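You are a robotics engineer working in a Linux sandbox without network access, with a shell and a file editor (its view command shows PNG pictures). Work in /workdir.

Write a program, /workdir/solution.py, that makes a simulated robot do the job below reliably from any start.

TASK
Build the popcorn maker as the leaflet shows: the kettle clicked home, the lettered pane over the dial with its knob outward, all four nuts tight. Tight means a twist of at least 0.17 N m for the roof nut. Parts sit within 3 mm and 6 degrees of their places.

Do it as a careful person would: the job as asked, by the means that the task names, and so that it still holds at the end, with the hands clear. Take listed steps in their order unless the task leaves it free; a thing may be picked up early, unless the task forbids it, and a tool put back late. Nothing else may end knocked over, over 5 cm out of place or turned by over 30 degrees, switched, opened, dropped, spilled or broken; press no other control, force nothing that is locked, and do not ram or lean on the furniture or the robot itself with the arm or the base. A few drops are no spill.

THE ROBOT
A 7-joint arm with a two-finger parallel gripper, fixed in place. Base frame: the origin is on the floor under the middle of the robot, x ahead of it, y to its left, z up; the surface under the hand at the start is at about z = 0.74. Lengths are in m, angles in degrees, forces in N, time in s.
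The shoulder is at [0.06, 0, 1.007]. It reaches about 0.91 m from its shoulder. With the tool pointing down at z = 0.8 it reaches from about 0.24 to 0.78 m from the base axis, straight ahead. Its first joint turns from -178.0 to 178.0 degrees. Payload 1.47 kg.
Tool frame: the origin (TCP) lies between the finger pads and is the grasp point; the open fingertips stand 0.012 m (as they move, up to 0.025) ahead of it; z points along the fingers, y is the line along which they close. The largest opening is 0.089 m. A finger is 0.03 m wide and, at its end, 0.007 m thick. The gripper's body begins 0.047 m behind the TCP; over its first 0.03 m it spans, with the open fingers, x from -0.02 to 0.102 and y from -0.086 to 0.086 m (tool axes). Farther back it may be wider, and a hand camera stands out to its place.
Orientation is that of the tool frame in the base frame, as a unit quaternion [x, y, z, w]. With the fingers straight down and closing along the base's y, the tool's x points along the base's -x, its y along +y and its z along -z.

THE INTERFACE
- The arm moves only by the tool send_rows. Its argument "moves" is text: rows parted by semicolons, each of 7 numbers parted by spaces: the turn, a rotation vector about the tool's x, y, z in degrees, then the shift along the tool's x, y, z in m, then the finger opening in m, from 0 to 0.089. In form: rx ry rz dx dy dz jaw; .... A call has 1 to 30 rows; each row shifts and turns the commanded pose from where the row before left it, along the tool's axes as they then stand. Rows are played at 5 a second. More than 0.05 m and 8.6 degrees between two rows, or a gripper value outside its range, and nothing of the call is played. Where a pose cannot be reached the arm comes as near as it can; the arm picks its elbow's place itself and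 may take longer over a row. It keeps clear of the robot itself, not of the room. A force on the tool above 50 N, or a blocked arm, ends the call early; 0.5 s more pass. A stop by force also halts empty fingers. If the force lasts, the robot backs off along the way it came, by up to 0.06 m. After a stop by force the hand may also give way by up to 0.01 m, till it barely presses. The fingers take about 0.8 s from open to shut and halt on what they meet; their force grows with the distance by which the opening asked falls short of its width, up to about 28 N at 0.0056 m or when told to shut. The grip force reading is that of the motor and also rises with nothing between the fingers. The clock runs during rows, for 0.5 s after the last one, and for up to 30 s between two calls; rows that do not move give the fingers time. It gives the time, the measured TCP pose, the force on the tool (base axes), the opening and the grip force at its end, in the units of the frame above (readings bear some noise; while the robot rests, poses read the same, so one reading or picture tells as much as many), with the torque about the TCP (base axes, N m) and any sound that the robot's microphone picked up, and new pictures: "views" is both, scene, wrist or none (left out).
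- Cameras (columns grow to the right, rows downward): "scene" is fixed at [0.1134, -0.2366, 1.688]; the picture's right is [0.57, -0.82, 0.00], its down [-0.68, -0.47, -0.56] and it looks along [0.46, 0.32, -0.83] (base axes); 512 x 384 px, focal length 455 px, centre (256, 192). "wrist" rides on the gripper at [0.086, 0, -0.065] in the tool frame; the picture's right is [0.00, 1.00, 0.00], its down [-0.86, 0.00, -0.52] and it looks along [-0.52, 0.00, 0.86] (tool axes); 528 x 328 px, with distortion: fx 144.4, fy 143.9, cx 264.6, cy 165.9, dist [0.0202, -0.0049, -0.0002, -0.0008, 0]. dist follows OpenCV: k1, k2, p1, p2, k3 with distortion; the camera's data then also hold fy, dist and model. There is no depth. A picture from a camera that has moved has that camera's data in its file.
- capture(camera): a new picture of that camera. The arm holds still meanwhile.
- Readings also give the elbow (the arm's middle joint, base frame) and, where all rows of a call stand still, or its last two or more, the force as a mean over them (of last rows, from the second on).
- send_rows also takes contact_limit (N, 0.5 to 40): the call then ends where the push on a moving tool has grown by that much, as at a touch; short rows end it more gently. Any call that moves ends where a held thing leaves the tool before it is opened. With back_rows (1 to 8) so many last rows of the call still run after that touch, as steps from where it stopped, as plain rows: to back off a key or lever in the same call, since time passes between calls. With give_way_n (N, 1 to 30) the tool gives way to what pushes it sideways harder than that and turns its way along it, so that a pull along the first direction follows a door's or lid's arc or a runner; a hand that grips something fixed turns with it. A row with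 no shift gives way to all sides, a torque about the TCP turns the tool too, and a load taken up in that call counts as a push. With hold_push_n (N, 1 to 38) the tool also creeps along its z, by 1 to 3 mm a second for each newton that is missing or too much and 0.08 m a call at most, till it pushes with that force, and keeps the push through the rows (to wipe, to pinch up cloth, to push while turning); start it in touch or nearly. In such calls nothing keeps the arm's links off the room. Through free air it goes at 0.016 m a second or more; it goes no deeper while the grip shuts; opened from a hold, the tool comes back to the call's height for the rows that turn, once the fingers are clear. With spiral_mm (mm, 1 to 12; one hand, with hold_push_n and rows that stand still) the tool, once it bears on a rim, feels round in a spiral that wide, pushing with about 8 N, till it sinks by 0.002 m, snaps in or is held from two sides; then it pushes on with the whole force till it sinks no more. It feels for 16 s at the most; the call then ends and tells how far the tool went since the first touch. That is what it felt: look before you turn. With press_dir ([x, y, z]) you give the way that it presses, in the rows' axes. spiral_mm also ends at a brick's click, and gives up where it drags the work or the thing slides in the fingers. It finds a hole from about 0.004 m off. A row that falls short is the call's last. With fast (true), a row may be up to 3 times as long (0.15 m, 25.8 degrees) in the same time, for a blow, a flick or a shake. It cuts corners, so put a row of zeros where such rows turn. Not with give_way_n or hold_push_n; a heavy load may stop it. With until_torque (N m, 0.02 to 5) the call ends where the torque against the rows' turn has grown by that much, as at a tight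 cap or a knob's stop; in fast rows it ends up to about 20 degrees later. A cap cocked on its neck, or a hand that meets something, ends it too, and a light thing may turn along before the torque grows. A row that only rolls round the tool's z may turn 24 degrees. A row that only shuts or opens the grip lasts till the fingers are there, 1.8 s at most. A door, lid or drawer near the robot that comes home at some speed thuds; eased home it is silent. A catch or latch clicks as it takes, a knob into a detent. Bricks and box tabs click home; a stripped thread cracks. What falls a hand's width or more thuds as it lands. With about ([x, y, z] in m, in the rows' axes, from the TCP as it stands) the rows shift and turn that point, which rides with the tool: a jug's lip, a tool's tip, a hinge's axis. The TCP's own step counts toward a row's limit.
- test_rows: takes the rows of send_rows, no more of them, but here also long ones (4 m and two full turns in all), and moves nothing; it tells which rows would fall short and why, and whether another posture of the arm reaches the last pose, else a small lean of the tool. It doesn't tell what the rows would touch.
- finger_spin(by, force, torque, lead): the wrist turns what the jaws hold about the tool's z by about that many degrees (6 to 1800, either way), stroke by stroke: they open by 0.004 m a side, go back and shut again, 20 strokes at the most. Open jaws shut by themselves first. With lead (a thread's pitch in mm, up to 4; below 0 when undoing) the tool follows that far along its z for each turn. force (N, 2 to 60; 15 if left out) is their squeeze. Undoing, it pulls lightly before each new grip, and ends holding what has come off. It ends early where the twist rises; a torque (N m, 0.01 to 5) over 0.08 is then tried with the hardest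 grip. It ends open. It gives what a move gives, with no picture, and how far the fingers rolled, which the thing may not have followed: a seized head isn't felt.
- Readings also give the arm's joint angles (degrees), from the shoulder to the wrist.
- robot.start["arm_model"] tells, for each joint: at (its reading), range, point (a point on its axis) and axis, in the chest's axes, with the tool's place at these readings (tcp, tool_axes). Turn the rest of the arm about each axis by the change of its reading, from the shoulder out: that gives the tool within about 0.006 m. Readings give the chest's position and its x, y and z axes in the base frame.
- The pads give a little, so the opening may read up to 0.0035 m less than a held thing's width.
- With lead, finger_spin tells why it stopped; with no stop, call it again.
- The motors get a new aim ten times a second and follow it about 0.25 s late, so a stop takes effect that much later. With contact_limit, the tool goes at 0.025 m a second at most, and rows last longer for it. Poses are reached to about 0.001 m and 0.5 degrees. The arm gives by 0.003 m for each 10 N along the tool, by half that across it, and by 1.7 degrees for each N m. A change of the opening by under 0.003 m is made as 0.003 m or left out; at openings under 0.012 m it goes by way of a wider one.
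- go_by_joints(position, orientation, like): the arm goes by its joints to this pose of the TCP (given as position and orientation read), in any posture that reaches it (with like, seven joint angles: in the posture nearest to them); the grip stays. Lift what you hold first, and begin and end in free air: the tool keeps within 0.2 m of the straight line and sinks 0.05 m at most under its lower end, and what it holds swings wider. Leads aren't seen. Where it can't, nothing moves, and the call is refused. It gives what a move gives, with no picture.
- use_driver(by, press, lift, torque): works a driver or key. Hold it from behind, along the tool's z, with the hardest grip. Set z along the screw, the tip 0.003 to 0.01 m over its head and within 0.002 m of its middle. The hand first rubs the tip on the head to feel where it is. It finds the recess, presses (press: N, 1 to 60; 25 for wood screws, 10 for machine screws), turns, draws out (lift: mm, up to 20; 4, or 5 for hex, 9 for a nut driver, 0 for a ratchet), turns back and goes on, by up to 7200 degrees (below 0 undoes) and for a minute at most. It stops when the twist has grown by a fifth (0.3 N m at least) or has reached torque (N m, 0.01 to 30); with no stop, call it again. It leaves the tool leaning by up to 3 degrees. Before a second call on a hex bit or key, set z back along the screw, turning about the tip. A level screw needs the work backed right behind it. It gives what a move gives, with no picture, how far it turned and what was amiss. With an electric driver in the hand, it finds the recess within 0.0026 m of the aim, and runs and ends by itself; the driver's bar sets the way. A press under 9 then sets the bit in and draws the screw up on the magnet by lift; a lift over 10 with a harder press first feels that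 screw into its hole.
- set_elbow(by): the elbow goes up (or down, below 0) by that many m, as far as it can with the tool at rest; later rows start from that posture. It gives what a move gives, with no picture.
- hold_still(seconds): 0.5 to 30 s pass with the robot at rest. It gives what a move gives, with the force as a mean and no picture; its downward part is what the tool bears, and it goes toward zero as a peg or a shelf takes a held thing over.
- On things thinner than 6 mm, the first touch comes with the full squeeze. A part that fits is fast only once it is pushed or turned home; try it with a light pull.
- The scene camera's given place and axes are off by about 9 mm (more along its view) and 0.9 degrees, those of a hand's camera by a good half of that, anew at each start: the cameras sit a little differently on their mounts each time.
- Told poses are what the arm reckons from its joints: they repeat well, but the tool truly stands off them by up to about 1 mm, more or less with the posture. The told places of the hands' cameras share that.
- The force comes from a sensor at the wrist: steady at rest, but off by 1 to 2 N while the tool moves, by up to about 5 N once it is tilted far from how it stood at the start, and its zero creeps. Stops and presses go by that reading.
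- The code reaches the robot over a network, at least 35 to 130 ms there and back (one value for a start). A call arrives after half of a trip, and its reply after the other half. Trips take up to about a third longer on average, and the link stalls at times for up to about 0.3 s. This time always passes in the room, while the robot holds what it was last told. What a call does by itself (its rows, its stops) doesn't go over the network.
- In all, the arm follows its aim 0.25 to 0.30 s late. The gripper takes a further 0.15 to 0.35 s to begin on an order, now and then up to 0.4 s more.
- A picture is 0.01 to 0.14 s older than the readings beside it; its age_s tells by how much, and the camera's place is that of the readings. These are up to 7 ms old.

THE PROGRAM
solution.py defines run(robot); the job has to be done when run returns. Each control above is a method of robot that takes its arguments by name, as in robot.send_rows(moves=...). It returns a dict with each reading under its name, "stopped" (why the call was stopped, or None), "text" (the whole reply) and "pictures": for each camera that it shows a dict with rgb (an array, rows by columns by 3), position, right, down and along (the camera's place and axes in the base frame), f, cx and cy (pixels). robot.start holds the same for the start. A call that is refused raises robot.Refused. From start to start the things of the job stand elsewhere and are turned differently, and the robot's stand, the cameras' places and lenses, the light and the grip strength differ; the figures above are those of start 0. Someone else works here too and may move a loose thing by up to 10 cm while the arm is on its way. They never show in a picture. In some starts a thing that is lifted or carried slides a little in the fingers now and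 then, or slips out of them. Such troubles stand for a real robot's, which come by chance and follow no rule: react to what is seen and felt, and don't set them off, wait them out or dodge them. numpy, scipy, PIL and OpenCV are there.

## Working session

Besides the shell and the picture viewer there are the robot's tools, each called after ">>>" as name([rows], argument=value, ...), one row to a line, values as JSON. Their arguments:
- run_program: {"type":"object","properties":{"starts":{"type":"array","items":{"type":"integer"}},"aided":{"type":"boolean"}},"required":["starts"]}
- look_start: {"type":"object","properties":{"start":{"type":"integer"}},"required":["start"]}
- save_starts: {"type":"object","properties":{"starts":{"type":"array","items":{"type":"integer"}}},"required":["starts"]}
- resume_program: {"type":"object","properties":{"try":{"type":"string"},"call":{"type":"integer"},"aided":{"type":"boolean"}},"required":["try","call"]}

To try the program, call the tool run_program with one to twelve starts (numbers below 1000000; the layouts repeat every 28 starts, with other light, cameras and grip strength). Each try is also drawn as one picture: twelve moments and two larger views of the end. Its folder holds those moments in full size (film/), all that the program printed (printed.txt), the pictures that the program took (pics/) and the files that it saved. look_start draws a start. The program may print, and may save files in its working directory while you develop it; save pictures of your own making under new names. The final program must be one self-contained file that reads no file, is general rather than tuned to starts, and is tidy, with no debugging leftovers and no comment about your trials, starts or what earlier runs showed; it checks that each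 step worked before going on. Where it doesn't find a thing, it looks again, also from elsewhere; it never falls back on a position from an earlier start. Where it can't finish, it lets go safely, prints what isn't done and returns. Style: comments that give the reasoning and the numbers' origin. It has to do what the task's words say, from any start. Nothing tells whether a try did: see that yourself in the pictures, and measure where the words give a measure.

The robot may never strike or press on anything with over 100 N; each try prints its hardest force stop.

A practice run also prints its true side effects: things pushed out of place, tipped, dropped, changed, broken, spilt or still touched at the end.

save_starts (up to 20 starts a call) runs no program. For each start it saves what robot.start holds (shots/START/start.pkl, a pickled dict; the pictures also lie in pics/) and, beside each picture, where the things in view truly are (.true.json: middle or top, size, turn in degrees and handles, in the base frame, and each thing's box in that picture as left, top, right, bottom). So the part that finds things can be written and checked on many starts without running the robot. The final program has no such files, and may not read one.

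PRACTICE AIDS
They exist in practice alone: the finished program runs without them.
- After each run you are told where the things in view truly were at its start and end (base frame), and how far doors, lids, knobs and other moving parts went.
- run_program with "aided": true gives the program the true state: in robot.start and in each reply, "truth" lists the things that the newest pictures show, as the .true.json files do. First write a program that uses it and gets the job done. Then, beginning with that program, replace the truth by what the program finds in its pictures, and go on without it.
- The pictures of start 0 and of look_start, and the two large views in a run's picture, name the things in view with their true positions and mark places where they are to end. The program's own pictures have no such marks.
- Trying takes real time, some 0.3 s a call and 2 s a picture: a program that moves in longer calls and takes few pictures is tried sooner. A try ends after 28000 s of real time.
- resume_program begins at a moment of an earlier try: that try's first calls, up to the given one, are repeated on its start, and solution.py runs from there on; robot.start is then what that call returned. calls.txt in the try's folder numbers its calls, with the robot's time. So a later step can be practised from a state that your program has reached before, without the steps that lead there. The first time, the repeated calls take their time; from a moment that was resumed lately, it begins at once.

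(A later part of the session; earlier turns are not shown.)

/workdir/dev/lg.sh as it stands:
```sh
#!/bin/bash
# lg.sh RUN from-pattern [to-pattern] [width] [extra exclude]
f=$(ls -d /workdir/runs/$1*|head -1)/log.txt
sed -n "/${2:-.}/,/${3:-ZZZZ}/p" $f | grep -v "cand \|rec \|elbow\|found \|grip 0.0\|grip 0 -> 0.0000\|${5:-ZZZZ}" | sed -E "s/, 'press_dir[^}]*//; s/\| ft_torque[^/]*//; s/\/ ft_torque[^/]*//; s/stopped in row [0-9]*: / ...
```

>>> run_program(starts=[112,114,117,121], aided=true)

```text
start 112: the program ran to its end; ended at 1870 s after 731 calls; force stops 0; side effects: none; picture: runs/025_start112/film.png
truly, at the start (base frame, m): popcorn maker base middle [0.664, 0.09, 0.839], turned -90.0 degrees; popcorn catcher middle [0.64, 0.287, 0.76], turned -75.0 degrees; kernel stirrer middle [0.466, -0.258, 0.756], turned 106.0 degrees; kettle lid middle [0.569, -0.099, 0.759], turned 148.0 degrees; corner post middle [0.523, 0.475, 0.81], turned -90.0 degrees; corner post middle [0.523, 0.405, 0.81], turned -90.0 degrees; corner post middle [0.523, 0.335, 0.81], turned -90.0 degrees; corner post middle [0.523, 0.265, 0.81], turned -90.0 degrees; side pane middle [0.726, -0.23, 0.807], turned -90.0 degrees; side pane middle [0.661, -0.23, 0.807], turned -90.0 degrees; side pane middle [0.596, -0.23, 0.807], turned -90.0 degrees; hatch pane middle [0.525, -0.23, 0.807], turned -90.0 degrees; popcorn maker roof middle [0.645, 0.481, 0.767], turned -6.0 degrees; popping kettle middle [0.719, -0.095, 0.772], turned -147.0 degrees; roof nut middle [0.414, 0.098, 0.749], turned -110.0 degrees; roof nut middle [0.464, 0.008, 0.749], turned -177.0 degrees
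truly, at the end (base frame, m): popcorn maker base middle [0.621, 0.082, 0.839], turned -90.0 degrees; popcorn catcher middle [0.625, 0.081, 0.81], turned 180.0 degrees; corner post middle [0.56, 0.147, 0.856], turned -90.0 degrees; corner post middle [0.56, 0.017, 0.856], turned -90.0 degrees; corner post middle [0.691, 0.017, 0.856], turned -91.0 degrees; corner post middle [0.69, 0.147, 0.856], turned -93.0 degrees; side pane middle [0.625, 0.147, 0.857], turned 0.0 degrees; side pane middle [0.69, 0.082, 0.857], turned 90.0 degrees; hatch pane middle [0.554, 0.082, 0.857], turned -90.0 degrees; popcorn maker roof middle [0.626, 0.082, 0.937], turned 0.0 degrees; roof nut middle [0.69, 0.147, 0.932], turned -140.0 degrees; roof nut middle [0.56, 0.017, 0.932], turned -176.0 degrees; roof nut middle [0.69, 0.017, 0.932], turned 17.0 degrees; roof nut middle [0.56, 0.147, 0.932], turned -31.0 degrees; popcorn maker board middle [0.623, 0.09, 0.756], turned -90.0 degrees; popcorn maker leaflet middle [0.878, 0.33, 0.873], turned -90.0 degrees
Mishap: a part slipped out of the fingers.
The popcorn maker is built.

start 114: the program ran to its end; ended at 1906 s after 1021 calls; force stops 0; side effects: none; picture: runs/025_start114/film.png
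truly, at the start (base frame, m): popcorn maker base middle [0.664, -0.06, 0.839], turned -90.0 degrees; popcorn catcher middle [0.635, 0.104, 0.76], turned -76.0 degrees; kernel stirrer middle [0.414, -0.145, 0.756], turned -92.0 degrees; kettle lid middle [0.56, -0.243, 0.759], turned 16.0 degrees; corner post middle [0.523, 0.325, 0.81], turned -90.0 degrees; corner post middle [0.523, 0.255, 0.81], turned -90.0 degrees; corner post middle [0.523, 0.185, 0.81], turned -90.0 degrees; corner post middle [0.523, 0.115, 0.81], turned -90.0 degrees; side pane middle [0.726, -0.38, 0.807], turned -90.0 degrees; side pane middle [0.661, -0.38, 0.807], turned -90.0 degrees; side pane middle [0.596, -0.38, 0.807], turned -90.0 degrees; hatch pane middle [0.525, -0.38, 0.807], turned -90.0 degrees; popcorn maker roof middle [0.663, 0.31, 0.767], turned -103.0 degrees; popping kettle middle [0.728, -0.213, 0.772], turned 158.0 degrees; roof nut middle [0.468, -0.16, 0.749], turned -46.0 degrees; roof nut middle [0.405, -0.07, 0.749], turned -68.0 degrees
truly, at the end (base frame, m): popcorn maker base middle [0.628, -0.055, 0.839], turned -90.0 degrees; popcorn catcher middle [0.631, -0.056, 0.81], turned -91.0 degrees; kettle lid middle [0.632, -0.056, 0.88], turned 61.0 degrees; corner post middle [0.567, 0.01, 0.856], turned -89.0 degrees; corner post middle [0.566, -0.12, 0.856], turned -90.0 degrees; corner post middle [0.696, -0.12, 0.856], turned 0.0 degrees; corner post middle [0.697, 0.009, 0.856], turned -91.0 degrees; side pane middle [0.69, -0.379, 0.807], turned -90.0 degrees; side pane middle [0.655, -0.379, 0.811], turned -90.0 degrees; side pane middle [0.633, 0.01, 0.857], turned 0.0 degrees; hatch pane middle [0.522, -0.38, 0.807], turned -90.0 degrees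; popcorn maker roof middle [0.663, 0.31, 0.767], turned -103.0 degrees; popping kettle middle [0.632, -0.055, 0.85], turned 167.0 degrees; roof nut middle [0.468, -0.16, 0.749], turned -46.0 degrees; roof nut middle [0.405, -0.07, 0.749], turned -68.0 degrees; roof nut middle [0.464, 0.189, 0.753], turned 96.0 degrees
Mishap: a part slipped out of the fingers.
Mishap: the side pane does not go home.
Mishap: the fingers missed the side pane.
Mishap: the fingers missed the side pane.
Mishap: the fingers missed the side pane.
Mishap: no side pane was found.
Mishap: no side pane was found.
Not built in: 2 side pane, 1 lettered pane, 1 roof, 4 nut.

start 117: the program ran to its end; ended at 210 s after 158 calls; force stops 0; side effects: none; picture: runs/025_start117/film.png
truly, at the start (base frame, m): popcorn maker base middle [0.644, 0.042, 0.839], turned -90.0 degrees; popcorn catcher middle [0.591, 0.198, 0.76], turned -99.0 degrees; kernel stirrer middle [0.408, 0.131, 0.756], turned -65.0 degrees; kettle lid middle [0.544, -0.093, 0.759], turned 76.0 degrees; corner post middle [0.501, 0.426, 0.81], turned -90.0 degrees; corner post middle [0.501, 0.356, 0.81], turned -90.0 degrees; corner post middle [0.502, 0.286, 0.81], turned -90.0 degrees; corner post middle [0.502, 0.216, 0.81], turned -90.0 degrees; side pane middle [0.707, -0.278, 0.807], turned -90.0 degrees; side pane middle [0.642, -0.278, 0.807], turned -90.0 degrees; side pane middle [0.577, -0.279, 0.807], turned -90.0 degrees; hatch pane middle [0.505, -0.279, 0.807], turned -90.0 degrees; popcorn maker roof middle [0.646, 0.377, 0.767], turned -90.0 degrees; popping kettle middle [0.757, -0.133, 0.769], turned 14.0 degrees; roof nut middle [0.504, 0.036, 0.757], turned -13.0 degrees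; roof nut middle [0.468, -0.066, 0.757], turned -75.0 degrees
truly, at the end (base frame, m): popcorn maker base middle [0.644, 0.042, 0.839], turned -90.0 degrees; popcorn catcher middle [0.591, 0.198, 0.76], turned -99.0 degrees; kernel stirrer middle [0.408, 0.131, 0.756], turned -65.0 degrees; kettle lid middle [0.544, -0.093, 0.759], turned 76.0 degrees; corner post middle [0.501, 0.426, 0.81], turned -90.0 degrees; corner post middle [0.501, 0.356, 0.81], turned -90.0 degrees; corner post middle [0.502, 0.286, 0.81], turned -90.0 degrees; corner post middle [0.502, 0.216, 0.81], turned -90.0 degrees; side pane middle [0.707, -0.278, 0.807], turned -90.0 degrees; side pane middle [0.642, -0.278, 0.807], turned -90.0 degrees; side pane middle [0.577, -0.279, 0.807], turned -90.0 degrees; hatch pane middle [0.505, -0.279, 0.807], turned -90.0 degrees; popcorn maker roof middle [0.646, 0.377, 0.767], turned -90.0 degrees; popping kettle middle [0.757, -0.133, 0.769], turned 14.0 degrees; roof nut middle [0.504, 0.036, 0.757], turned -13.0 degrees; roof nut middle [0.468, -0.066, 0.757], turned -75.0 degrees
Mishap: the dial was not found.
Mishap: the dial was not found.
Mishap: the dial was not found.
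Mishap: the dial was not found.
Mishap: the dial was not found.
Not built in: 1 catcher, 1 kettle, 1 stirrer, 1 lid, 4 post, 3 side pane, 1 lettered pane, 1 roof, 4 nut.

start 121: the program ran to its end; ended at 1791 s after 659 calls; force stops 0; side effects: none; picture: runs/025_start121/film.png
truly, at the start (base frame, m): popcorn maker base middle [0.664, 0.09, 0.839], turned -90.0 degrees; popcorn catcher middle [0.625, 0.292, 0.76], turned -99.0 degrees; kernel stirrer middle [0.462, 0.056, 0.76], turned 180.0 degrees; kettle lid middle [0.588, -0.047, 0.759], turned -172.0 degrees; corner post middle [0.523, 0.475, 0.81], turned -90.0 degrees; corner post middle [0.523, 0.405, 0.81], turned -90.0 degrees; corner post middle [0.523, 0.335, 0.81], turned -90.0 degrees; corner post middle [0.523, 0.265, 0.81], turned -90.0 degrees; side pane middle [0.726, -0.23, 0.807], turned -90.0 degrees; side pane middle [0.661, -0.23, 0.807], turned -90.0 degrees; side pane middle [0.596, -0.23, 0.807], turned -90.0 degrees; hatch pane middle [0.525, -0.23, 0.807], turned -90.0 degrees; popcorn maker roof middle [0.659, 0.452, 0.767], turned 83.0 degrees; popping kettle middle [0.783, -0.085, 0.768], turned 106.0 degrees; roof nut middle [0.375, 0.205, 0.749], turned -76.0 degrees; roof nut middle [0.428, 0.205, 0.749], turned 58.0 degrees
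truly, at the end (base frame, m): popcorn maker base middle [0.62, 0.082, 0.839], turned -90.0 degrees; popcorn catcher middle [0.625, 0.082, 0.81], turned -90.0 degrees; corner post middle [0.56, 0.147, 0.856], turned -90.0 degrees; corner post middle [0.559, 0.017, 0.856], turned -91.0 degrees; corner post middle [0.689, 0.016, 0.856], turned -89.0 degrees; corner post middle [0.689, 0.147, 0.856], turned -92.0 degrees; side pane middle [0.624, 0.017, 0.857], turned 0.0 degrees; side pane middle [0.625, 0.147, 0.857], turned 0.0 degrees; side pane middle [0.688, 0.082, 0.857], turned 90.0 degrees; hatch pane middle [0.554, 0.082, 0.857], turned -90.0 degrees; popcorn maker roof middle [0.624, 0.082, 0.937], turned 90.0 degrees; popping kettle middle [0.624, 0.082, 0.85], turned 76.0 degrees; roof nut middle [0.559, 0.017, 0.932], turned -135.0 degrees; roof nut middle [0.56, 0.147, 0.932], turned 20.0 degrees; roof nut middle [0.69, 0.146, 0.932], turned -120.0 degrees; roof nut middle [0.689, 0.016, 0.932], turned -74.0 degrees
The popcorn maker is built.
```

```bash
cd /workdir; bash dev/lg.sh 025_start121 "." "ZZZ" 150 "settle\|   pane\|\] pane\|above\|pregrasp\|inspect\|grip 0" | sed -n '1,400p' | grep -v "base <\|plan " | tail -120
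```

```text
[421s c237] held post like 0.69 0.7 d [-0.3 -0. -0. ] 0.1 TRUE [0.6 1.7 0.5] tilt 0 vs 0
[431s c245] rows 30 cl5 off [ 0.1 0.1 110.3] <.5589 .1455 1.0446 yaw 0.2 tilt 179.7> F [ 0.3 0.3 -0.3] | CONTACT
[432s c246] rows 30 cl5 off [ 0.2 0. 118.3] <.5591 .1455 1.0446 yaw 0.2 tilt 179.6> F [0.8 0.1 0.2] | CONTACT
[432s c247] held post like 0.64 0.68 d [-0.4 -0.1 0. ] -0.6 TRUE [-0.3 0.5 0.1] tilt 0 vs 0
[442s c248] rows 3 push3 off [ 1. 0.3 -51.1] <.5601 .1458 .9935 yaw 0.1 tilt 179.3> F [-0.2 0.3 0.1] | / the tool went since the first touch: [.0009, 
[444s c249] rows 19 cl5 off [-0.6 0. 44.3] <.5595 .1458 .9607 yaw 0.1 tilt 179.3> F [-0.2 0.3 -0.2] | CONTACT
[446s c250] rows 11 cl5 off [ 0. 0. 42.1] <.5595 .1458 .9605 yaw 0.1 tilt 179.2> F [-0.3 0.3 -0.5] | CONTACT
[446s c251] held post like 0.74 0.75 d [ 0.3 0.1 -0. ] 0.5 TRUE [0.5 1.3 0.2] tilt 1 vs 1
[449s c252] rows 12 push3 off [ 0.4 -0.1 -3.5] <.5599 .1457 .957 yaw -0.1 tilt 179.2> F [-2.7 0.5 0.3] 
[451s c253] rows 10 cl5 off [-0.4 0. 24.9] <.5595 .1457 .9433 yaw -0.1 tilt 179.1> F [-3. 0.7 -0.2] | CONTACT
[453s c254] rows 7 cl5 off [0.1 0.4 2.2] <.5596 .1461 .9206 yaw -0.1 tilt 179.1> F [-2.8 0.6 0.2] | CONTACT
[453s c254] home -0.8 side [-1.1 0.2]
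[462s c260] rows 9 cl2 off [ 0.9 -0.3 5. ] <.5812 .1458 .9429 yaw -0.1 tilt 179.8> F [-0.1 0. 0.4] | CONTACT
[462s c260] touch -.0000
[464s c261] === done 5 post
[489s c278] held post like 0.79 0.8 d [-0.5 -0.1 -0.3] -0.1 TRUE [0.6 0.3 0.2] tilt 0 vs 0
[497s c284] rows 30 cl5 off [ -0. -0.1 109.2] <.5578 .0153 1.0441 yaw -0.1 tilt 179.7> F [-0.2 -0.1 0.3] | CONTACT
[498s c285] rows 30 cl5 off [ 0. 0. 118.1] <.5578 .0153 1.0441 yaw -0.1 tilt 179.7> F [0.3 0.2 0.4] | CONTACT
[498s c286] held post like 0.65 0.7 d [-1.6 -0. 0.7] -2.2 TRUE [1. 0.4 0.3] tilt 0 vs 0
[508s c287] rows 3 push3 off [ 1.4 0.4 -49.8] <.5592 .0157 .9943 yaw -0.1 tilt 179.2> F [ 0.2 0.3 -0.5] | / the tool went since the first touch: [.001
[510s c288] rows 20 cl5 off [-0.4 0.1 61.4] <.5588 .0158 .9775 yaw 0.0 tilt 179.3> F [-0.7 -0.2 -0.1] | CONTACT
[514s c289] rows 15 cl5 off [-0.5 0.1 2.2] <.5583 .0159 .9203 yaw 0.0 tilt 179.4> F [-0.4 -0.1 0.4] | CONTACT
[514s c289] home -0.8 side [-0.3 0.7]
[524s c295] rows 9 cl2 off [0.2 0. 5. ] <.5796 .016 .9429 yaw 0.0 tilt 179.9> F [0.3 0.2 0.6] | CONTACT
[524s c295] touch -.0000
[525s c296] === done 6 post
[550s c313] held post like 0.83 0.83 d [-0.2 -0.2 -0.2] 0.1 TRUE [0.5 0.6 0.2] tilt 0 vs 0
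[557s c318] rows 6 cl2 off [ 0.6 -0.3 3.4] <.6863 .0154 1.057 yaw -0.0 tilt 168.1> F [ 0.3 0.1 -0.6] | CONTACT
[566s c319] rows 3 push3 off [ 2.6 0.7 -33. ] <.6889 .0161 1.024 yaw 0.0 tilt 168.7> F [-0.2 0.1 0.4] | SANK| / the tool went since the first touch: [
[568s c320] rows 27 cl5 off [-0.6 -0.1 98.8] <.6883 .016 1.0168 yaw 0.0 tilt 168.6> F [-0.9 0.2 -1.8] | CONTACT
[569s c321] rows 25 cl5 off [-0.1 0. 95.8] <.6882 .016 1.0138 yaw 0.0 tilt 168.7> F [-1. 0. -4.2] | CONTACT
[570s c322] rows 24 cl5 off [ 0.1 0. 96.2] <.6883 .016 1.0142 yaw 0.0 tilt 168.7> F [-2.1 0.2 -1.7] | CONTACT
[570s c323] held post like 0.62 0.77 SLID d [-1.3 -0.2 -0.5] -0.8 TRUE [-0.4 1.1 0.1] tilt 2 vs 1
[580s c324] rows 3 push3 off [ -2.3 -0.6 -47. ] <.686 .0154 .9672 yaw -0.1 tilt 167.5> F [ 0.3 0. -0.5] | / the tool went since the first touch: [-.00
[583s c325] rows 13 cl5 off [-0.2 -0.1 6.5] <.6858 .0153 .923 yaw -0.1 tilt 167.5> F [-0.4 0.1 -0.4] | CONTACT
[583s c325] home 1.5 side [-0.8 -0.1]
[593s c331] rows 9 cl2 off [ 0.6 -0.4 5.2] <.7099 .0147 .9431 yaw -0.1 tilt 179.7> F [0.1 0.2 0.5] | CONTACT
[593s c331] touch .2000
[594s c332] === done 7 post
[620s c350] held post like 0.72 0.76 d [-0.6 -0.1 -0.7] 0.1 TRUE [ 0.4 1.9 -0.6] tilt 0 vs 0
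[637s c359] home -0.6 side [ 0.4 -0.1]
[647s c365] rows 9 cl2 off [1.1 0. 5.2] <.7118 .1456 .9431 yaw 0.0 tilt 179.6> F [0.5 0.3 0.4] | CONTACT
[647s c365] touch .2000
[648s c366] === done 8 side pane
[675s c381] held side pane TRUE [ 0.7 0.8 -0. ] tilt 0 vs 0
[681s c384] rows 17 cl2 off [0.2 0.3 4. ] <.6237 .0118 1.0281 yaw -0.2 tilt 180.0> F [0.2 0.5 0.5] | CONTACT
[681s c384] slid -1.0000
[685s c387] entered .0000 .0000
[692s c388] rows 29 cl5 off [ 0.7 -0.5 3.5] <.6242 .0156 .9084 yaw -0.2 tilt 180.0> F [-0.1 0. 0.4] | CONTACT
[692s c388] home 0.3 side [ 0.7 -0.4]
[701s c394] rows 9 cl2 off [ 0.2 -0.2 5.1] <.6247 .0119 .942 yaw -0.2 tilt 180.0> F [0.1 0.2 0.6] | CONTACT
[701s c394] touch .1000
[702s c395] === done 9 side pane
[730s c410] held side pane TRUE [ 0.6 1.2 -0.3] tilt 0 vs 0
[736s c413] rows 17 cl2 off [ 0.9 -0.3 4.5] <.6252 .1412 1.0287 yaw -0.2 tilt 179.9> F [0.2 0.1 0.3] | CONTACT
[736s c413] slid -.5000
[742s c417] entered .0000 .0000
[748s c418] home -0.2 side [-0. -0.3]
[757s c424] rows 9 cl2 off [ 0.4 -0.2 5. ] <.6248 .142 .9419 yaw 0.0 tilt 180.0> F [0.1 0.2 1.2] | CONTACT
[757s c424] touch -.0000
[758s c425] === done 10 side pane
[792s c443] held side pane TRUE [0. 1.8 0. ] tilt 0 vs 0
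[797s c446] rows 17 cl2 off [-0.2 0.5 4.1] <.6933 .0808 1.0298 yaw 89.9 tilt 179.9> F [0.5 0.2 0.4] | CONTACT
[797s c446] slid -.9000
[805s c452] entered .0000 .0000
[812s c453] rows 29 cl5 off [ 0.2 -0.2 3.4] <.6888 .0805 .9098 yaw 89.8 tilt 179.7> F [0.6 0.1 0.4] | CONTACT
[812s c453] home .0000 side [-0.7 0.3]
[821s c459] rows 9 cl2 off [-0.1 0.1 5.3] <.6922 .0807 .9422 yaw 89.8 tilt 179.7> F [0.5 0.1 0.9] | CONTACT
[821s c459] touch .3000
[822s c460] === done 11 lettered pane
[850s c475] held lettered pane TRUE [-5.4 0.6 -0.5] tilt 0 vs 0
[856s c478] rows 17 cl2 off [-0.1 0.4 4.3] <.5541 .0814 1.0277 yaw -90.2 tilt 179.9> F [0.3 0.2 0.3] | CONTACT
[856s c478] slid -.7000
[864s c484] entered .0000 .0000
[870s c485] rows 29 cl5 off [0.5 0.5 3.7] <.5595 .0814 .9079 yaw -90.2 tilt 179.9> F [0.2 0.3 0.6] | CONTACT
[870s c485] home 0.2 side [1. 0.4]
[879s c491] rows 9 cl2 off [ 0.4 -0.4 4.8] <.5564 .0812 .9417 yaw -90.2 tilt 179.9> F [0.4 0.3 0.1] | CONTACT
[879s c491] touch -.2000
[880s c492] === done 12 roof
[910s c509] held roof like 0.75 0.74 d [-0.1 0.1 -0. ] -0.1 TRUE [0.6 1. 0. ] tilt 0 vs 0
[918s c515] home -1.0000 side [ 0.6 -0.1]
[929s c521] rows 9 cl2 off [ 0.1 -0. 5. ] <.6267 .0783 .9809 yaw 45.1 tilt 179.9> F [0.2 0.5 0.2] | CONTACT
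[929s c521] touch -.0000
[930s c522] === done 13 nut
[966s c539] held nut like 0.78 0.78 d [-0.1 -0.1 -0.2] 0.5 TRUE [-64.8 66.6 -24.5] tilt 0 vs 0
[972s c543] rows 7 cl2 off [0.1 0.4 2.6] <.6892 .0153 .9633 yaw -0.1 tilt 179.7> F [ 0.2 0.3 -0.2] | CONTACT
[972s c543] nut rests 5.7000
[1036s c544] finger_spin {'by': 1440, 'lead': 1.0, 'torque': 0.25, 'force': 15} <.6889 .0151 .9598 yaw -160.4 tilt 179.7> F [ 0.4 0.3 -0.6] | / finger
[1098s c545] finger_spin {'by': 1440, 'lead': 1.0, 'torque': 0.25, 'force': 15} <.6889 .0152 .9585 yaw -160.7 tilt 179.1> F [ 0. 0.7 -0.1] | / fingers
[1132s c546] finger_spin {'by': 1440, 'lead': 1.0, 'torque': 0.25, 'force': 15} <.6886 .015 .9575 yaw 29.9 tilt 179.6> F [ 0. 0.6 -0.4] | the twist at
[1142s c552] rows 9 cl2 off [0.7 0.3 5.2] <.691 .0122 .9661 yaw 29.9 tilt 179.8> F [-0.3 0.4 0.4] | CONTACT
[1142s c552] touch .2000
[1143s c553] === done 14 nut
[1178s c571] held nut like 0.73 0.75 d [ 0.4 -0. 0.4] 1.4 TRUE [-0.2 1.3 -0.5] tilt 0 vs 0
[1187s c578] rows 7 cl2 off [ 0.4 -0.4 2.6] <.5603 .1458 .9639 yaw 14.9 tilt 179.9> F [0.1 0.5 0.2] | CONTACT
[1187s c578] nut rests 5.6000
[1250s c579] finger_spin {'by': 1440, 'lead': 1.0, 'torque': 0.25, 'force': 15} <.5596 .1458 .9616 yaw -136.0 tilt 179.7> F [0. 0.5 0. ] | / fingers r
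[1312s c580] finger_spin {'by': 1440, 'lead': 1.0, 'torque': 0.25, 'force': 15} <.5601 .1445 .9592 yaw -136.2 tilt 178.9> F [ 0.1 1.1 -0.4] | / finger
[1347s c581] finger_spin {'by': 1440, 'lead': 1.0, 'torque': 0.25, 'force': 15} <.5594 .1457 .9585 yaw 34.4 tilt 179.4> F [0.1 0.7 0. ] | the twist at
[1356s c587] rows 10 cl2 off [ 0.2 -0.1 5. ] <.561 .1424 .9659 yaw 34.6 tilt 179.8> F [0.1 0.4 0.6] | CONTACT
[1356s c587] touch -.0000
[1358s c588] === done 15 nut
[1391s c605] held nut like 0.69 0.69 d [-0.1 -0.1 -0. ] 2.5 TRUE [1. 1.3 0.3] tilt 0 vs 0
[1400s c612] rows 7 cl2 off [0. 0.1 2.6] <.5585 .016 .9632 yaw 0.1 tilt 179.9> F [ 0.4 0.8 -0.1] | CONTACT
[1400s c612] nut rests 5.5000
[1463s c613] finger_spin {'by': 1440, 'lead': 1.0, 'torque': 0.25, 'force': 15} <.5587 .0159 .9614 yaw -150.3 tilt 179.1> F [ 0.4 0.4 -0.4] | / finger
[1526s c614] finger_spin {'by': 1440, 'lead': 1.0, 'torque': 0.25, 'force': 15} <.5593 .0165 .9592 yaw -150.9 tilt 179.0> F [ 0.1 0.1 -0.2] | / finger
[1561s c615] finger_spin {'by': 1440, 'lead': 1.0, 'torque': 0.25, 'force': 15} <.5588 .0162 .9589 yaw 28.2 tilt 179.1> F [ 0.2 0.2 -0.3] | the twist 
[1570s c621] rows 10 cl2 off [0.2 0.3 5.3] <.5613 .0135 .9662 yaw 28.2 tilt 179.8> F [0. 0.3 0.1] | CONTACT
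[1570s c621] touch .3000
[1572s c622] === done 16 nut
[1606s c640] held nut like 0.79 0.8 d [0.1 0. 0.1] 0.9 TRUE [-64.3 -63.7 -23.7] tilt 0 vs 0
[1614s c646] rows 7 cl2 off [-0.3 -0.5 1.5] <.6897 .1452 .9638 yaw 15.2 tilt 180.0> F [ 0.3 0. -0.4] | CONTACT
[1614s c646] nut rests 5.9000
[1679s c647] finger_spin {'by': 1440, 'lead': 1.0, 'torque': 0.25, 'force': 15} <.6894 .1451 .9619 yaw -145.4 tilt 179.7> F [ 0. 0.4 -0.2] | / fingers
[1742s c648] finger_spin {'by': 1440, 'lead': 1.0, 'torque': 0.25, 'force': 15} <.6896 .1445 .9598 yaw -155.7 tilt 179.3> F [0.3 0.1 0.2] | / fingers 
[1776s c649] finger_spin {'by': 1440, 'lead': 1.0, 'torque': 0.25, 'force': 15} <.6896 .1443 .9597 yaw 44.1 tilt 179.5> F [ 0.5 0.5 -0.3] | the twist 
[1785s c655] rows 10 cl2 off [0.9 0.2 5.2] <.6925 .1418 .9661 yaw 44.0 tilt 179.7> F [0.2 0.1 0.7] | CONTACT
[1785s c655] touch .2000
[1786s c656] === done 17 []
```

View /workdir/runs/025_start121/film.png

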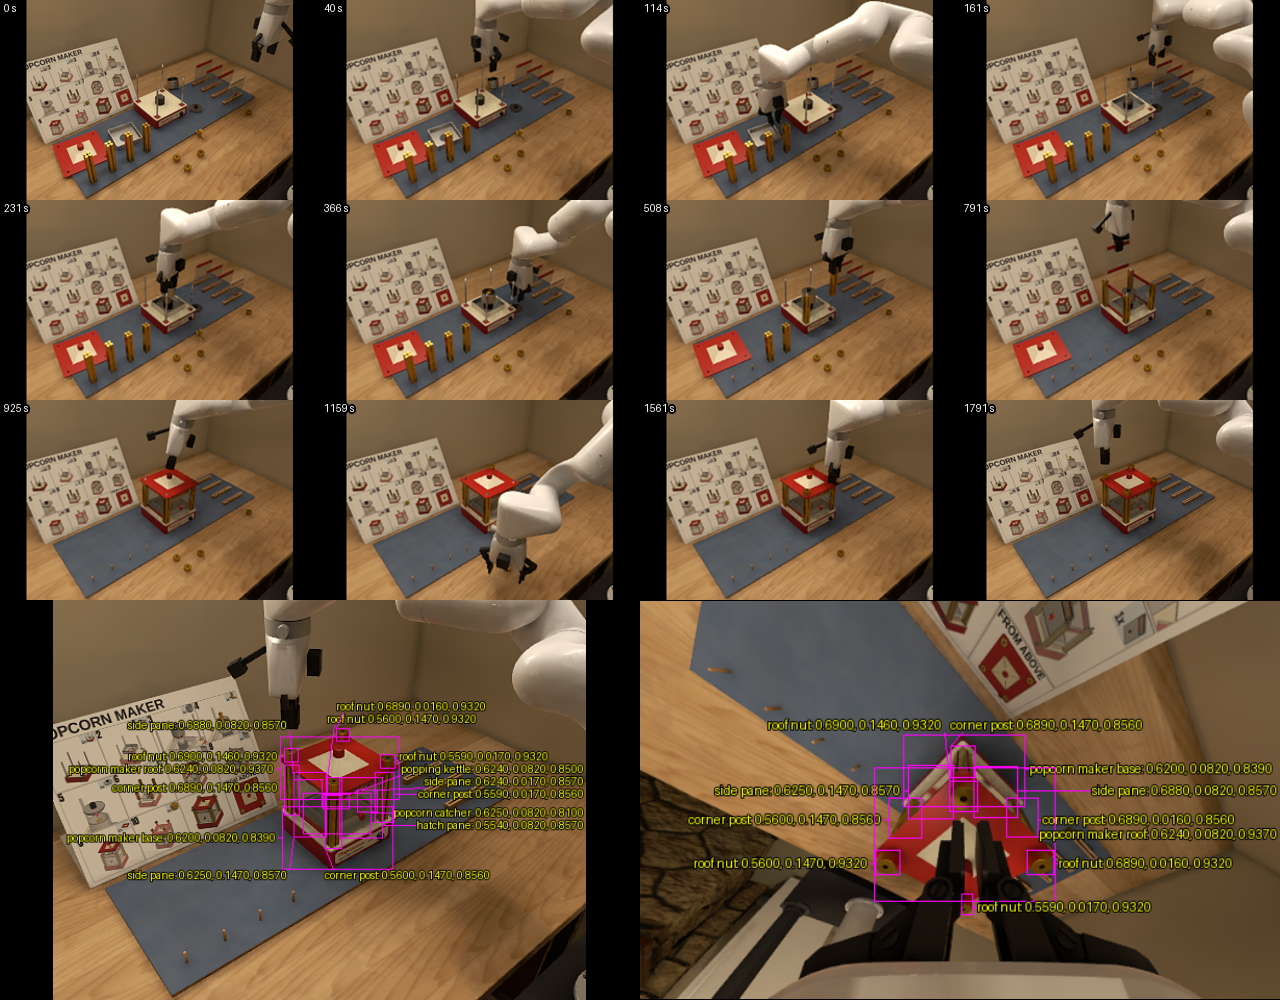

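```bash
cd /workdir && for s in 112 114; do echo == $s; grep -n "MISHAP\|SLID\|slid\|entered\|=== done\|missed" runs/025_start$s/log.txt | sed -E 's/ p[0-9]+\] +/] /' | cut -c1-150 | head -48; done; echo; grep -v "cand\|rec " runs/025_start117/log.txt | cut -c1-170 | head -12
```

```text
== 112
111:[94s c48] === done 0 catcher
119:[120s c65] MISHAP a part slipped out of the fingers
227:[220s c112] held catcher like 0.0900 0.6400 SLID d [ 0.2 -0.  -3.6] 4.3000 TRUE [ 0.6  1.  -3.2] tilt 3 vs 0
237:[239s c127] === done 1 kettle
257:[294s c162] === done 2 stirrer
274:[347s c196] === done 3 lid
293:[399s c228] === done 4 post
310:[447s c259] === done 5 post
327:[494s c290] === done 6 post
343:[543s c322] === done 7 post
366:[600s c357] === done 8 side pane
375:[633s c377] slid 0.6000
377:[638s c382] entered 0.0000 0.0000
385:[655s c390] === done 9 side pane
394:[686s c409] slid 0.6000
396:[693s c415] entered 0.0000 0.0000
404:[709s c423] === done 10 side pane
413:[745s c443] slid 0.5000
415:[750s c447] entered 0.0000 0.0000
423:[767s c455] === done 11 lettered pane
432:[800s c474] slid 0.4000
434:[807s c480] entered 0.0000 0.0000
442:[824s c488] === done 12 roof
458:[870s c518] === done 13 nut
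489:[1132s c576] === done 14 nut
529:[1442s c658] === done 15 nut
548:[1654s c694] === done 16 nut
567:[1866s c728] === done 17 []
== 114
111:[97s c46] === done 0 catcher
118:[126s c64] held catcher like 0.4900 0.6600 SLID d [ 0.2  0.  -1.6] 1.6000 TRUE [ 0.9  0.1 -0. ] tilt 0 vs 0
127:[144s c77] === done 1 kettle
147:[206s c108] === done 2 stirrer
166:[271s c142] === done 3 lid
182:[321s c174] === done 4 post
204:[386s c210] === done 5 post
226:[446s c246] === done 6 post
234:[470s c262] MISHAP a part slipped out of the fingers
313:[562s c320] held post like 0.5800 0.8200 SLID d [-0.9 -0.4 -2.7] -0.1000 TRUE [ 0.5  0.2 -2. ] tilt 1 vs 0
322:[587s c329] === done 7 post
344:[654s c365] === done 8 side pane
353:[688s c384] slid 2.6000
380:[765s c453] MISHAP the side pane does not go home
383:[772s c456] missed <0.7282 -0.3753 0.8943 yaw -90.1 tilt 155.9> [-0.0061  0.0033  0.0099] [-0.2421 -0.1584  0.1186] [-16.8, 71.2, -29.8, 23.6, 6.3
385:[773s c457] missed <0.7282 -0.3753 0.8943 yaw -90.1 tilt 155.9> [-0.0068  0.0029  0.0063] [-0.1628 -0.0792  0.1017] [-18.2, 73.7, -29.5, 18.9, 6.5
387:[774s c458] missed <0.7282 -0.3753 0.8943 yaw -90.1 tilt 155.9> [-0.0052  0.0029  0.0049] [-0.2421 -0.1584  0.1186] [-17.5, 72.7, -29.5, 21.3, 6.3
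444:[850s c493] missed <0.5869 -0.3771 0.9365 yaw -1.8 tilt 180.0> [-0.0037  0.0004 -0.002 ] [ 0.2309  0.111  -0.1651] [-19.2, 39.8, -26.0, 69.4, 17.0
453:[881s c511] slid -0.4000
455:[888s c517] entered 0.0000 0.0000
463:[905s c525] === done 9 side pane
473:[950s c549] MISHAP the fingers missed the side pane
480:[983s c566] MISHAP the fingers missed the side pane
609:[1216s c682] MISHAP the fingers missed the side pane
799:[1550s c847] MISHAP no side pane was found
993:[1901s c1018] MISHAP no side pane was found

[3s c1 p0] go_by_joints {'position': [0.46, 0.2, 1.0943], 'orientation': [0.9961946980917454, 0.0, 0.08715574274765815, 0.0], 'like': [26.56505117707799, -10.0, 0.0, 120.
[38s c27 p13] cal <0.6479 0.0416 0.7991 yaw 0.2 tilt 0.0> [-0.0015 -0.002  -0.0046 -0.2091  0.6442 -0.2477] 0.9714
[38s c27 p13]   dial [0.6 1.  0.6 1. ]
[38s c27 p13] MISHAP the dial was not found
[40s c28 p13]   grip 0.0890 -> 0.0888 0.1000 [-0.1  0.5 -0.1]
[46s c33 p13] go_by_joints {'position': [0.46, 0.2, 1.04], 'orientation': [0.9961946980917454, 0.0, 0.08715574274765815, 0.0], 'like': [26.56505117707799, -10.0, 0.0, 120
[80s c59 p26] cal <0.6478 0.0416 0.7983 yaw 90.2 tilt 0.0> [-0.0009 -0.002  -0.0039 -0.1737  0.5129 -0.2344] 0.9589
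[80s c59 p26]   dial [1.  0.6 1.  0.6]
[80s c59 p26] MISHAP the dial was not found
[82s c60 p26]   grip 0.0890 -> 0.0888 0.1000 [ 0.   0.2 -0.1]
[88s c65 p26] go_by_joints {'position': [0.46, 0.2, 1.04], 'orientation': [0.9961946980917454, 0.0, 0.08715574274765815, 0.0], 'like': [26.56505117707799, -10.0, 0.0, 120
[122s c91 p39] cal <0.6478 0.0415 0.7984 yaw -0.0 tilt 0.0> [-0.0001 -0.0016 -0.0039 -0.1064  0.3482 -0.114 ] 0.9643
```

View /workdir/runs/025_start114/film.png

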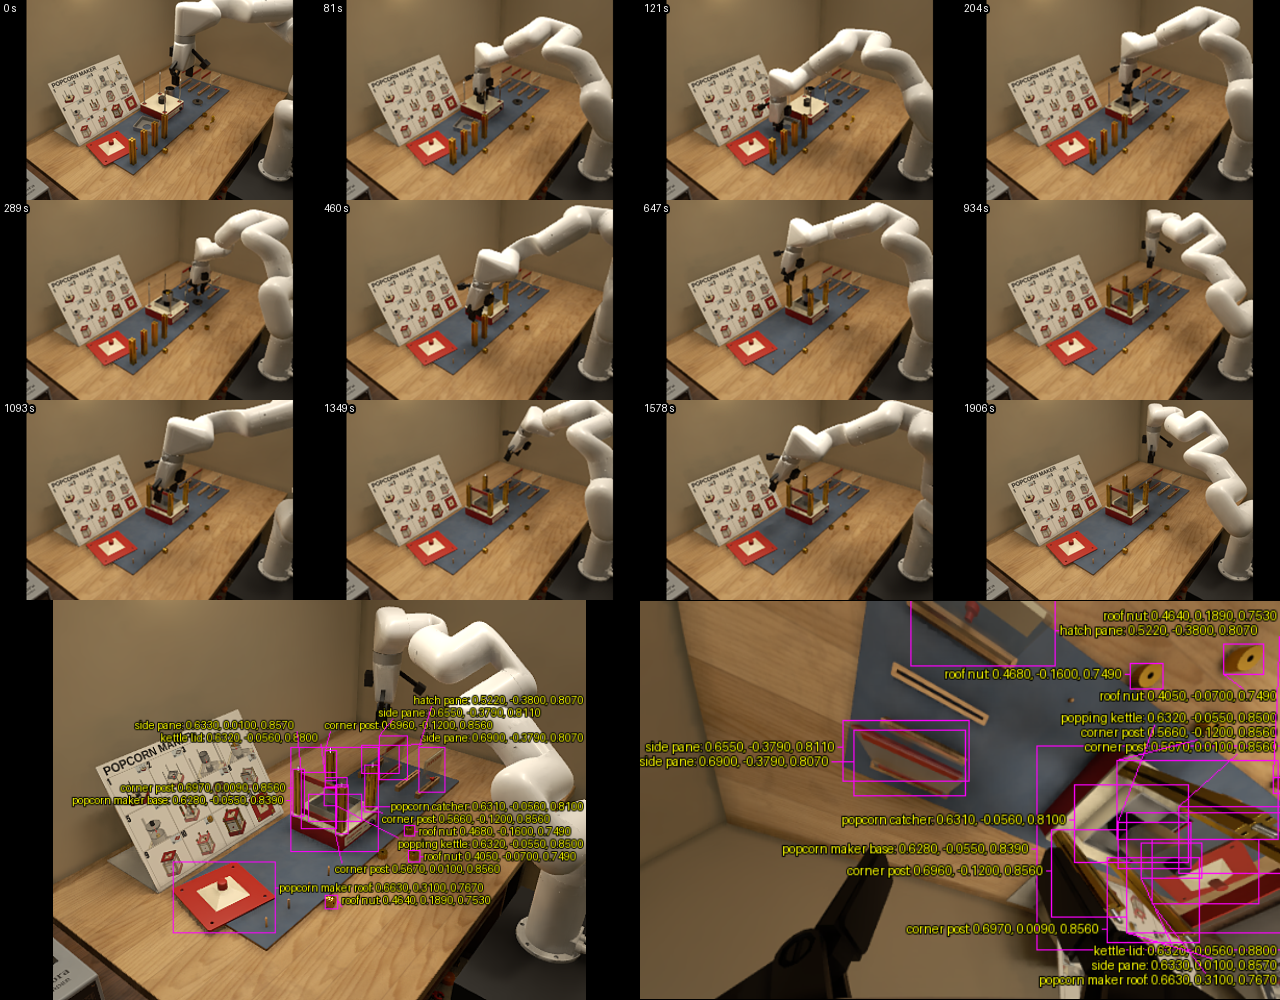

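```bash
cd /workdir && bash dev/lg.sh 025_start114 "done 8" "c461" 170 | sed -E 's/\/ out of reach.*/OOR/' | head -50; bash dev/lg.sh 025_start112 "done 0" "c66 " 170 ; bash dev/lg.sh 025_start114 "done 6" "c263 " 170; bash dev/lg.sh 025_start112 "done 13" "done 15" 190 "settle" 
```

```text
[654s c365] === done 8 side pane
[666s c372] pane <.7281 -.3793 .748 yaw 89.7 tilt 5.0> [0.55, 0.0] [0. 0.]
[666s c372] plan side pane <.7281 -.3793 .748 yaw 89.7 tilt 5.0> 3.88 (<.7185 -.375 .8572 yaw -92.5 tilt 155.5>, <.6277 .0104 .9083 yaw -0.2 tilt 156.0>)
[675s c377] settle 1 [0.19 0.19 0. ]
[676s c378] grip 0 -> .0027 25.1 [0.9 0. 0.3]
[683s c381] held side pane TRUE [ 1.1 0.1 -4.7] tilt 1 vs 0
[683s c381] base <.6319 -.0549 .7987 yaw 179.7 tilt 0.0> q 0.7 [ 0.2 -0.3 0. ] -.0400
[688s c384] rows 17 cl2 off [ 0. -0.1 7.6] <.6281 .0055 1.032 yaw -0.3 tilt 155.8> F [0.3 0.4 0.6] | CONTACT
[688s c384] slid 2.6000
[692s c387] settle 1 [-0.28 -0.2 0. ]
[694s c388] rows 11 cl2 off [-0. -0.2 6.9] <.6276 .0105 1.0316 yaw -0.0 tilt 155.5> F [0.2 0.1 0.5] | CONTACT
[697s c391] settle 1 [-0.07 0.01 0. ]
[699s c392] rows 11 cl2 off [0.7 0.1 7.5] <.6275 .0103 1.0322 yaw -0.2 tilt 155.6> F [ 1.8 0.1 -0.3] | CONTACT
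[701s c394] settle 0 [-0.27 0.02 0. ]
[703s c395] rows 11 cl2 off [-0.5 0. 7.7] <.6287 .0101 1.032 yaw -0.2 tilt 155.8> F [0. 0.3 0.3] | CONTACT
[706s c399] settle 2 [ 0.16 -0.29 0. ]
[708s c400] rows 11 cl2 off [0.6 0.1 6.6] <.6285 .0088 1.032 yaw -0.2 tilt 155.8> F [0.2 0.2 0.6] | CONTACT
[713s c405] settle 3 [ 0.35 -0.19 0. ]
[715s c406] rows 11 cl2 off [-0.1 0. 8. ] <.6284 .0113 1.0321 yaw -0.2 tilt 155.8> F [0.3 0.2 0.6] | CONTACT
[719s c411] settle 3 [-0.11 0.47 -0. ]
[721s c412] rows 11 cl2 off [-0.4 0.3 6.2] <.6268 .0094 1.0302 yaw -0.5 tilt 156.1> F [-0.2 0.3 -0.2] | CONTACT
[725s c416] settle 2 [-0.22 -0.32 0. ]
[726s c417] rows 11 cl2 off [-0.4 -0.1 10.6] <.6293 .0109 1.0359 yaw 0.1 tilt 155.9> F [-1.4 0.3 -0.5] | CONTACT
[729s c421] settle 2 [0.15 0.05 0. ]
[732s c422] rows 11 cl2 off [ 1.2 -0. 6.5] <.6278 .0106 1.0319 yaw -0.7 tilt 155.6> F [0.5 0.3 0.7] | CONTACT
[736s c427] settle 3 [-0.57 0.68 0. ]
[738s c428] rows 11 cl2 off [-0.4 0.3 8.2] <.6292 .0097 1.0322 yaw 0.1 tilt 156.0> F [0.1 0.1 0.3] | CONTACT
[742s c433] settle 3 [ 1.64 -0.77 -0. ]
[744s c434] rows 11 cl2 off [-0.5 0.4 5.2] <.6257 .0105 1.0291 yaw -0.4 tilt 155.6> F [ 0. 0.4 -0.3] | CONTACT
[749s c439] settle 3 [-1.17 -0.57 0. ]
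[751s c440] rows 11 cl2 off [-0.8 -0.4 9. ] <.6312 .0098 1.0331 yaw 0.1 tilt 156.5> F [-3.6 0.4 0.3] | CONTACT
[755s c445] settle 3 [ 0.19 -0.84 0. ]
[757s c446] rows 11 cl2 off [ 0.9 -0.1 7.7] <.6276 .0077 1.0317 yaw -0.5 tilt 155.2> F [0.6 0. 0.7] | CONTACT
[761s c451] settle 3 [-1.12 0.12 0. ]
[763s c452] rows 11 cl2 off [ 0.4 -0.2 8.6] <.6284 .0117 1.0326 yaw -0.4 tilt 156.0> F [0.5 0.2 0.7] | CONTACT
[765s c453] MISHAP the side pane does not go home
[766s c455] held side pane TRUE [ 1. 0. -2.] tilt 1 vs 0
[772s c456] rows 18 {} off [-6.1 3.3 9.9] <.7221 -.372 .9042 yaw -90.0 tilt 155.7> F [ 0.3 -0.1 -0.1] OOR
[772s c456] missed <.7282 -.3753 .8943 yaw -90.1 tilt 155.9> [-.0061 .0033 .0099] [-.2421 -.1584 .1186] [-16.8, 71.2, -29.8, 23.6, 6.3, 76.9, 64.6]
[773s c457] rows 1 {} off [-6.8 2.9 6.3] <.7214 -.3724 .9006 yaw -90.0 tilt 155.7> F [ 0.1 0.1 -0.1] OOR
[773s c457] missed <.7282 -.3753 .8943 yaw -90.1 tilt 155.9> [-.0068 .0029 .0063] [-.1628 -.0792 .1017] [-18.2, 73.7, -29.5, 18.9, 6.5, 78.8, 64.8]
[774s c458] rows 1 {} off [-5.2 2.9 4.9] <.723 -.3724 .8992 yaw -90.0 tilt 155.7> F [0.2 0. 0. ] OOR
[774s c458] missed <.7282 -.3753 .8943 yaw -90.1 tilt 155.9> [-.0052 .0029 .0049] [-.2421 -.1584 .1186] [-17.5, 72.7, -29.5, 21.3, 6.3, 77.4, 64.8]
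[776s c459] rows 26 cl3 off [ 0.3 1. 110.3] <.7233 -.3714 .8803 yaw -90.0 tilt 155.9> F [0.4 0.2 1. ] | CONTACT
[787s c465] go_by_joints {'position': [0.46, 0.2, 1.04], 'orientation': [.9961946980917454, 0.0, .08715574274765815, 0.0], 'like': [26.56505117707799, -10.0, 0.0, 120.0, 
[806s c481] pane <.5984 -.3797 .748 yaw 90.0 tilt 5.3> [0.6, 0.17] [0. 0.25]
[806s c481] pane <.7282 -.3772 .748 yaw 90.5 tilt 4.0> [0.0, 0.0] [0. 0.]
[806s c481] pane <.6651 -.3799 .748 yaw 91.0 tilt 0.8> [0.0, 0.64] [1. 0.]
[806s c481] pane <.5323 -.3795 .748 yaw 89.4 tilt 4.8> [0.0, 0.1] [0.1 0. ]
[838s c488] pane <.7292 -.3777 .748 yaw 90.0 tilt 5.3> [0.0, 0.0] [0. 0.]
[94s c48] === done 0 catcher
[105s c55] inspect catcher <.6393 .2866 .748 yaw 15.5 tilt 0.0> 0.91 [0.7 1.6 0. ]
[105s c55] plan catcher <.6393 .2866 .748 yaw 15.5 tilt 0.0> 0.72 (<.6667 .2439 .7805 yaw 15.5 tilt 180.0>, <.6394 .0327 .8299 yaw 0.1 tilt 180.0>)
[110s c57] pregrasp catcher 0.93 [ 0.3 -0.7 0. ]
[115s c61] settle 1 [ 0.27 -0.18 0. ]
[117s c62] grip 0 -> .0027 24.3 [0.4 0.3 0.1]
[120s c65] rows 14 {} off [ 27.3 210.2 78.4] <.6669 .2429 .9572 yaw 15.2 tilt 180.0> F [-0.3 0.1 -0.6] | the held thing left the tool
[120s c65] MISHAP a part slipped out of the fingers
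[446s c246] === done 6 post
[456s c253] inspect post <.5219 .1849 .748 yaw 0.2 tilt 0.0> 0.76 [-0.7 -0. 0. ]
[456s c253] plan post <.5219 .1849 .748 yaw 0.2 tilt 0.0> 1.0000 (<.5188 .1849 .8747 yaw 0.2 tilt 168.0>, <.693 -.1211 .9214 yaw -0.4 tilt 168.0>)
[460s c255] pregrasp post 0.64 [0.7 0.2 0. ]
[464s c258] settle 0 [ 0.32 -0.25 -0. ]
[466s c259] grip 0 -> 0.02 27.8 [0.1 0.2 0.3]
[470s c262] rows 15 {} off [-110.9 195.8 3.9] <.5824 .0747 1.0819 yaw 0.5 tilt 168.2> F [ 0.2 0.4 -0.3] | the held thing left the tool
[470s c262] MISHAP a part slipped out of the fingers
[870s c518] === done 13 nut
[882s c525] inspect nut <.5122 .1521 .748 yaw 0.0 tilt 0.0> 0.55 [-0. 0.8 0. ]
[882s c525] plan nut <.5122 .1521 .748 yaw 0.0 tilt 0.0> inf None
[882s c525] plan nut <.5122 .1521 .748 yaw 0.0 tilt 0.0> 3.43 (<.5057 .1558 .7806 yaw 150.0 tilt 160.0>, <.4464 .2136 .7726 yaw 30.0 tilt 160.0>)
[894s c528] pregrasp nut 0.72 [-0.3 -0.5 0. ]
[901s c534] grip 0 -> .024 27.5 [-1.7 -0.2 0.5]
[910s c538] held nut like 0.84 0.85 d [-0.3 -0.2 -0.2] 0.9 TRUE [ -26.3 -111.9 -24.2] tilt 0 vs 0
[912s c540] rows 9 cl3 off [1.1 0.4 9.9] <.4476 .214 .7742 yaw 30.0 tilt 159.7> F [0.2 0. 0.4] | CONTACT
[930s c549] inspect nut <.4394 .2095 0.74 yaw -0.0 tilt 0.0> 0.75 [-1.9 -0.8 -0. ]
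[930s c549] plan nut <.4394 .2095 0.74 yaw -0.0 tilt 0.0> 0.45 (<.4394 .2095 .7739 yaw 30.0 tilt 180.0>, <.6899 .0165 .9563 yaw 0.2 tilt 180.0>)
[937s c551] pregrasp nut 0.83 [ 0.2 -0.5 0. ]
[943s c555] grip 0 -> .024 26.7 [-0.5 0. 0.6]
[948s c559] held nut like 0.82 0.82 d [-0.6 -0.1 -0.5] 0.6 TRUE [-63.4 66.1 -21.8] tilt 0 vs 0
[948s c559] base <.6253 .0809 .7974 yaw -180.0 tilt 0.0> q 0.68 [ 0.6 -0.3 0. ] -.2000
[955s c565] rows 7 cl2 off [ 0.2 -0.4 3.6] <.691 .0157 .9644 yaw -0.1 tilt 179.7> F [-0.4 -0.3 1. ] | CONTACT
[955s c565] nut rests 8.0000
[962s c566] rows 3 push3 off [-1. 0.3 -1.8] <0.69 .016 .9626 yaw 0.0 tilt 179.5> F [0.1 0.1 1.3] | SANK| / the tool went since the first touch: [-.0008, .0007, -.002]
[962s c566] nut rests 6.2000
[1026s c567] finger_spin {'by': 1440, 'lead': 1.0, 'torque': 0.25, 'force': 15} <.6909 .0162 .9608 yaw -160.7 tilt 178.8> F [-0.5 0.3 0.4] | / fingers rolled: 1060.0 / strokes: 7
[1087s c568] finger_spin {'by': 1440, 'lead': 1.0, 'torque': 0.25, 'force': 15} <.6907 .0163 .9592 yaw -161.0 tilt 179.5> F [-0.5 0.2 0.3] | / fingers rolled: 900.0 / strokes: 6
[1122s c569] finger_spin {'by': 1440, 'lead': 1.0, 'torque': 0.25, 'force': 15} <.6901 .0162 .958 yaw 29.4 tilt 179.3> F [-0.5 0.2 0.2] | the twist at the wrist rose to the torque asked for 
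[1131s c575] rows 10 cl2 off [0.1 0.3 4.4] <.6915 .0134 .9641 yaw 29.5 tilt 179.8> F [-0.9 0.4 0.9] | CONTACT
[1131s c575] touch -.6000
[1132s c576] === done 14 nut
[1148s c583] inspect nut <.468 -.1554 .7524 yaw -91.5 tilt 90.0> 0.63 [-0.4 -1.2 0. ]
[1148s c583] plan nut <.468 -.1554 .7524 yaw -91.5 tilt 90.0> inf None
[1148s c583] plan nut <.468 -.1554 .7524 yaw -91.5 tilt 90.0> 0.07 (<.457 -.1552 .7693 yaw -1.5 tilt 180.0>, <.3801 -.288 .7693 yaw -97.3 tilt 180.0>)
[1156s c585] pregrasp nut 0.68 [ 0.1 -1. 0. ]
[1161s c589] grip 0 -> .0249 26.6 [-0.7 0.5 0.2]
[1169s c593] held nut like 0.69 0.72 d [-0. 0.3 0.2] -0.8 TRUE [ 84.2 297.9 -28.6] tilt 0 vs 90
[1172s c595] rows 9 cl3 off [ 0.3 -0.1 9.2] <.3804 -.2881 .7684 yaw -97.1 tilt 179.7> F [-0.9 0.5 0.6] | CONTACT
[1191s c604] inspect nut <.3796 -.2984 .7524 yaw 176.0 tilt 90.0> 0.6 [-0. 0.6 0.7]
[1191s c604] plan nut <.3796 -.2984 .7524 yaw 176.0 tilt 90.0> 6.32 (<.3816 -.2695 .7705 yaw 86.0 tilt 141.0>, <.4025 -.3345 .769 yaw 15.0 tilt 129.0>)
[1202s c607] pregrasp nut 0.83 [ 0.3 -0.7 0. ]
[1209s c612] grip 0 -> .0249 27.1 [-1.2 0.2 -0.7]
[1217s c616] held nut like 0.88 0.9 d [-0.2 -0.1 -2.2] -2.3 TRUE [ 44.4 338.5 -25. ] tilt 0 vs 0
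[1220s c618] rows 9 cl3 off [ 0.5 -0.3 10.1] <.4024 -.335 .7692 yaw 15.0 tilt 128.8> F [-1.6 -0.2 1. ] | CONTACT
[1230s c624] go_by_joints {'position': [0.46, 0.2, 1.0452662724627186], 'orientation': [.9961946980917454, 0.0, .08715574274765815, 0.0], 'like': [26.56505117707799, -10.0, 0.0, 120.0, 0.0, 
[1245s c630] inspect nut <.4204 -.3296 0.74 yaw 0.0 tilt 0.0> 0.76 [-0.1 0.7 -0.1]
[1245s c630] plan nut <.4204 -.3296 0.74 yaw 0.0 tilt 0.0> 0.45 (<.4204 -.3296 .7739 yaw -45.0 tilt 180.0>, <.5603 .1459 .9563 yaw 15.0 tilt 180.0>)
[1252s c632] pregrasp nut 0.75 [-0. -0.4 0. ]
[1258s c637] grip 0 -> .0249 26.8 [-0.6 0.5 0.2]
[1265s c641] held nut like 0.8 0.81 d [-0.2 -0.1 -0.3] 1.5 TRUE [ 65.1 -63.5 -22.2] tilt 0 vs 0
[1265s c641] base <.6256 .0816 .7974 yaw -179.9 tilt 0.0> q 0.76 [0.2 0.7 0. ] .1200
[1272s c648] rows 7 cl2 off [ 0. -0. 3.3] <.5599 .1464 .9631 yaw 15.2 tilt 180.0> F [-0.4 0.4 0.5] | CONTACT
[1272s c648] nut rests 6.3000
[1336s c649] finger_spin {'by': 1440, 'lead': 1.0, 'torque': 0.25, 'force': 15} <0.56 .1464 .9611 yaw -144.8 tilt 179.1> F [-0.5 0.4 0.2] | / fingers rolled: 1060.0 / strokes: 7
[1396s c650] finger_spin {'by': 1440, 'lead': 1.0, 'torque': 0.25, 'force': 15} <.5609 .147 .9601 yaw -135.0 tilt 178.7> F [-0.8 0.4 0.4] | / fingers rolled: 890.0 / strokes: 6
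[1432s c651] finger_spin {'by': 1440, 'lead': 1.0, 'torque': 0.25, 'force': 15} <.5601 .1467 .9587 yaw 43.4 tilt 179.3> F [-0.8 0.1 0.6] | the twist at the wrist rose to the torque asked for
[1441s c657] rows 10 cl2 off [0.4 0.1 4.6] <.563 .1442 .9643 yaw 43.4 tilt 179.8> F [-1.1 0. 1.1] | CONTACT
[1441s c657] touch -.4000
[1442s c658] === done 15 nut
```

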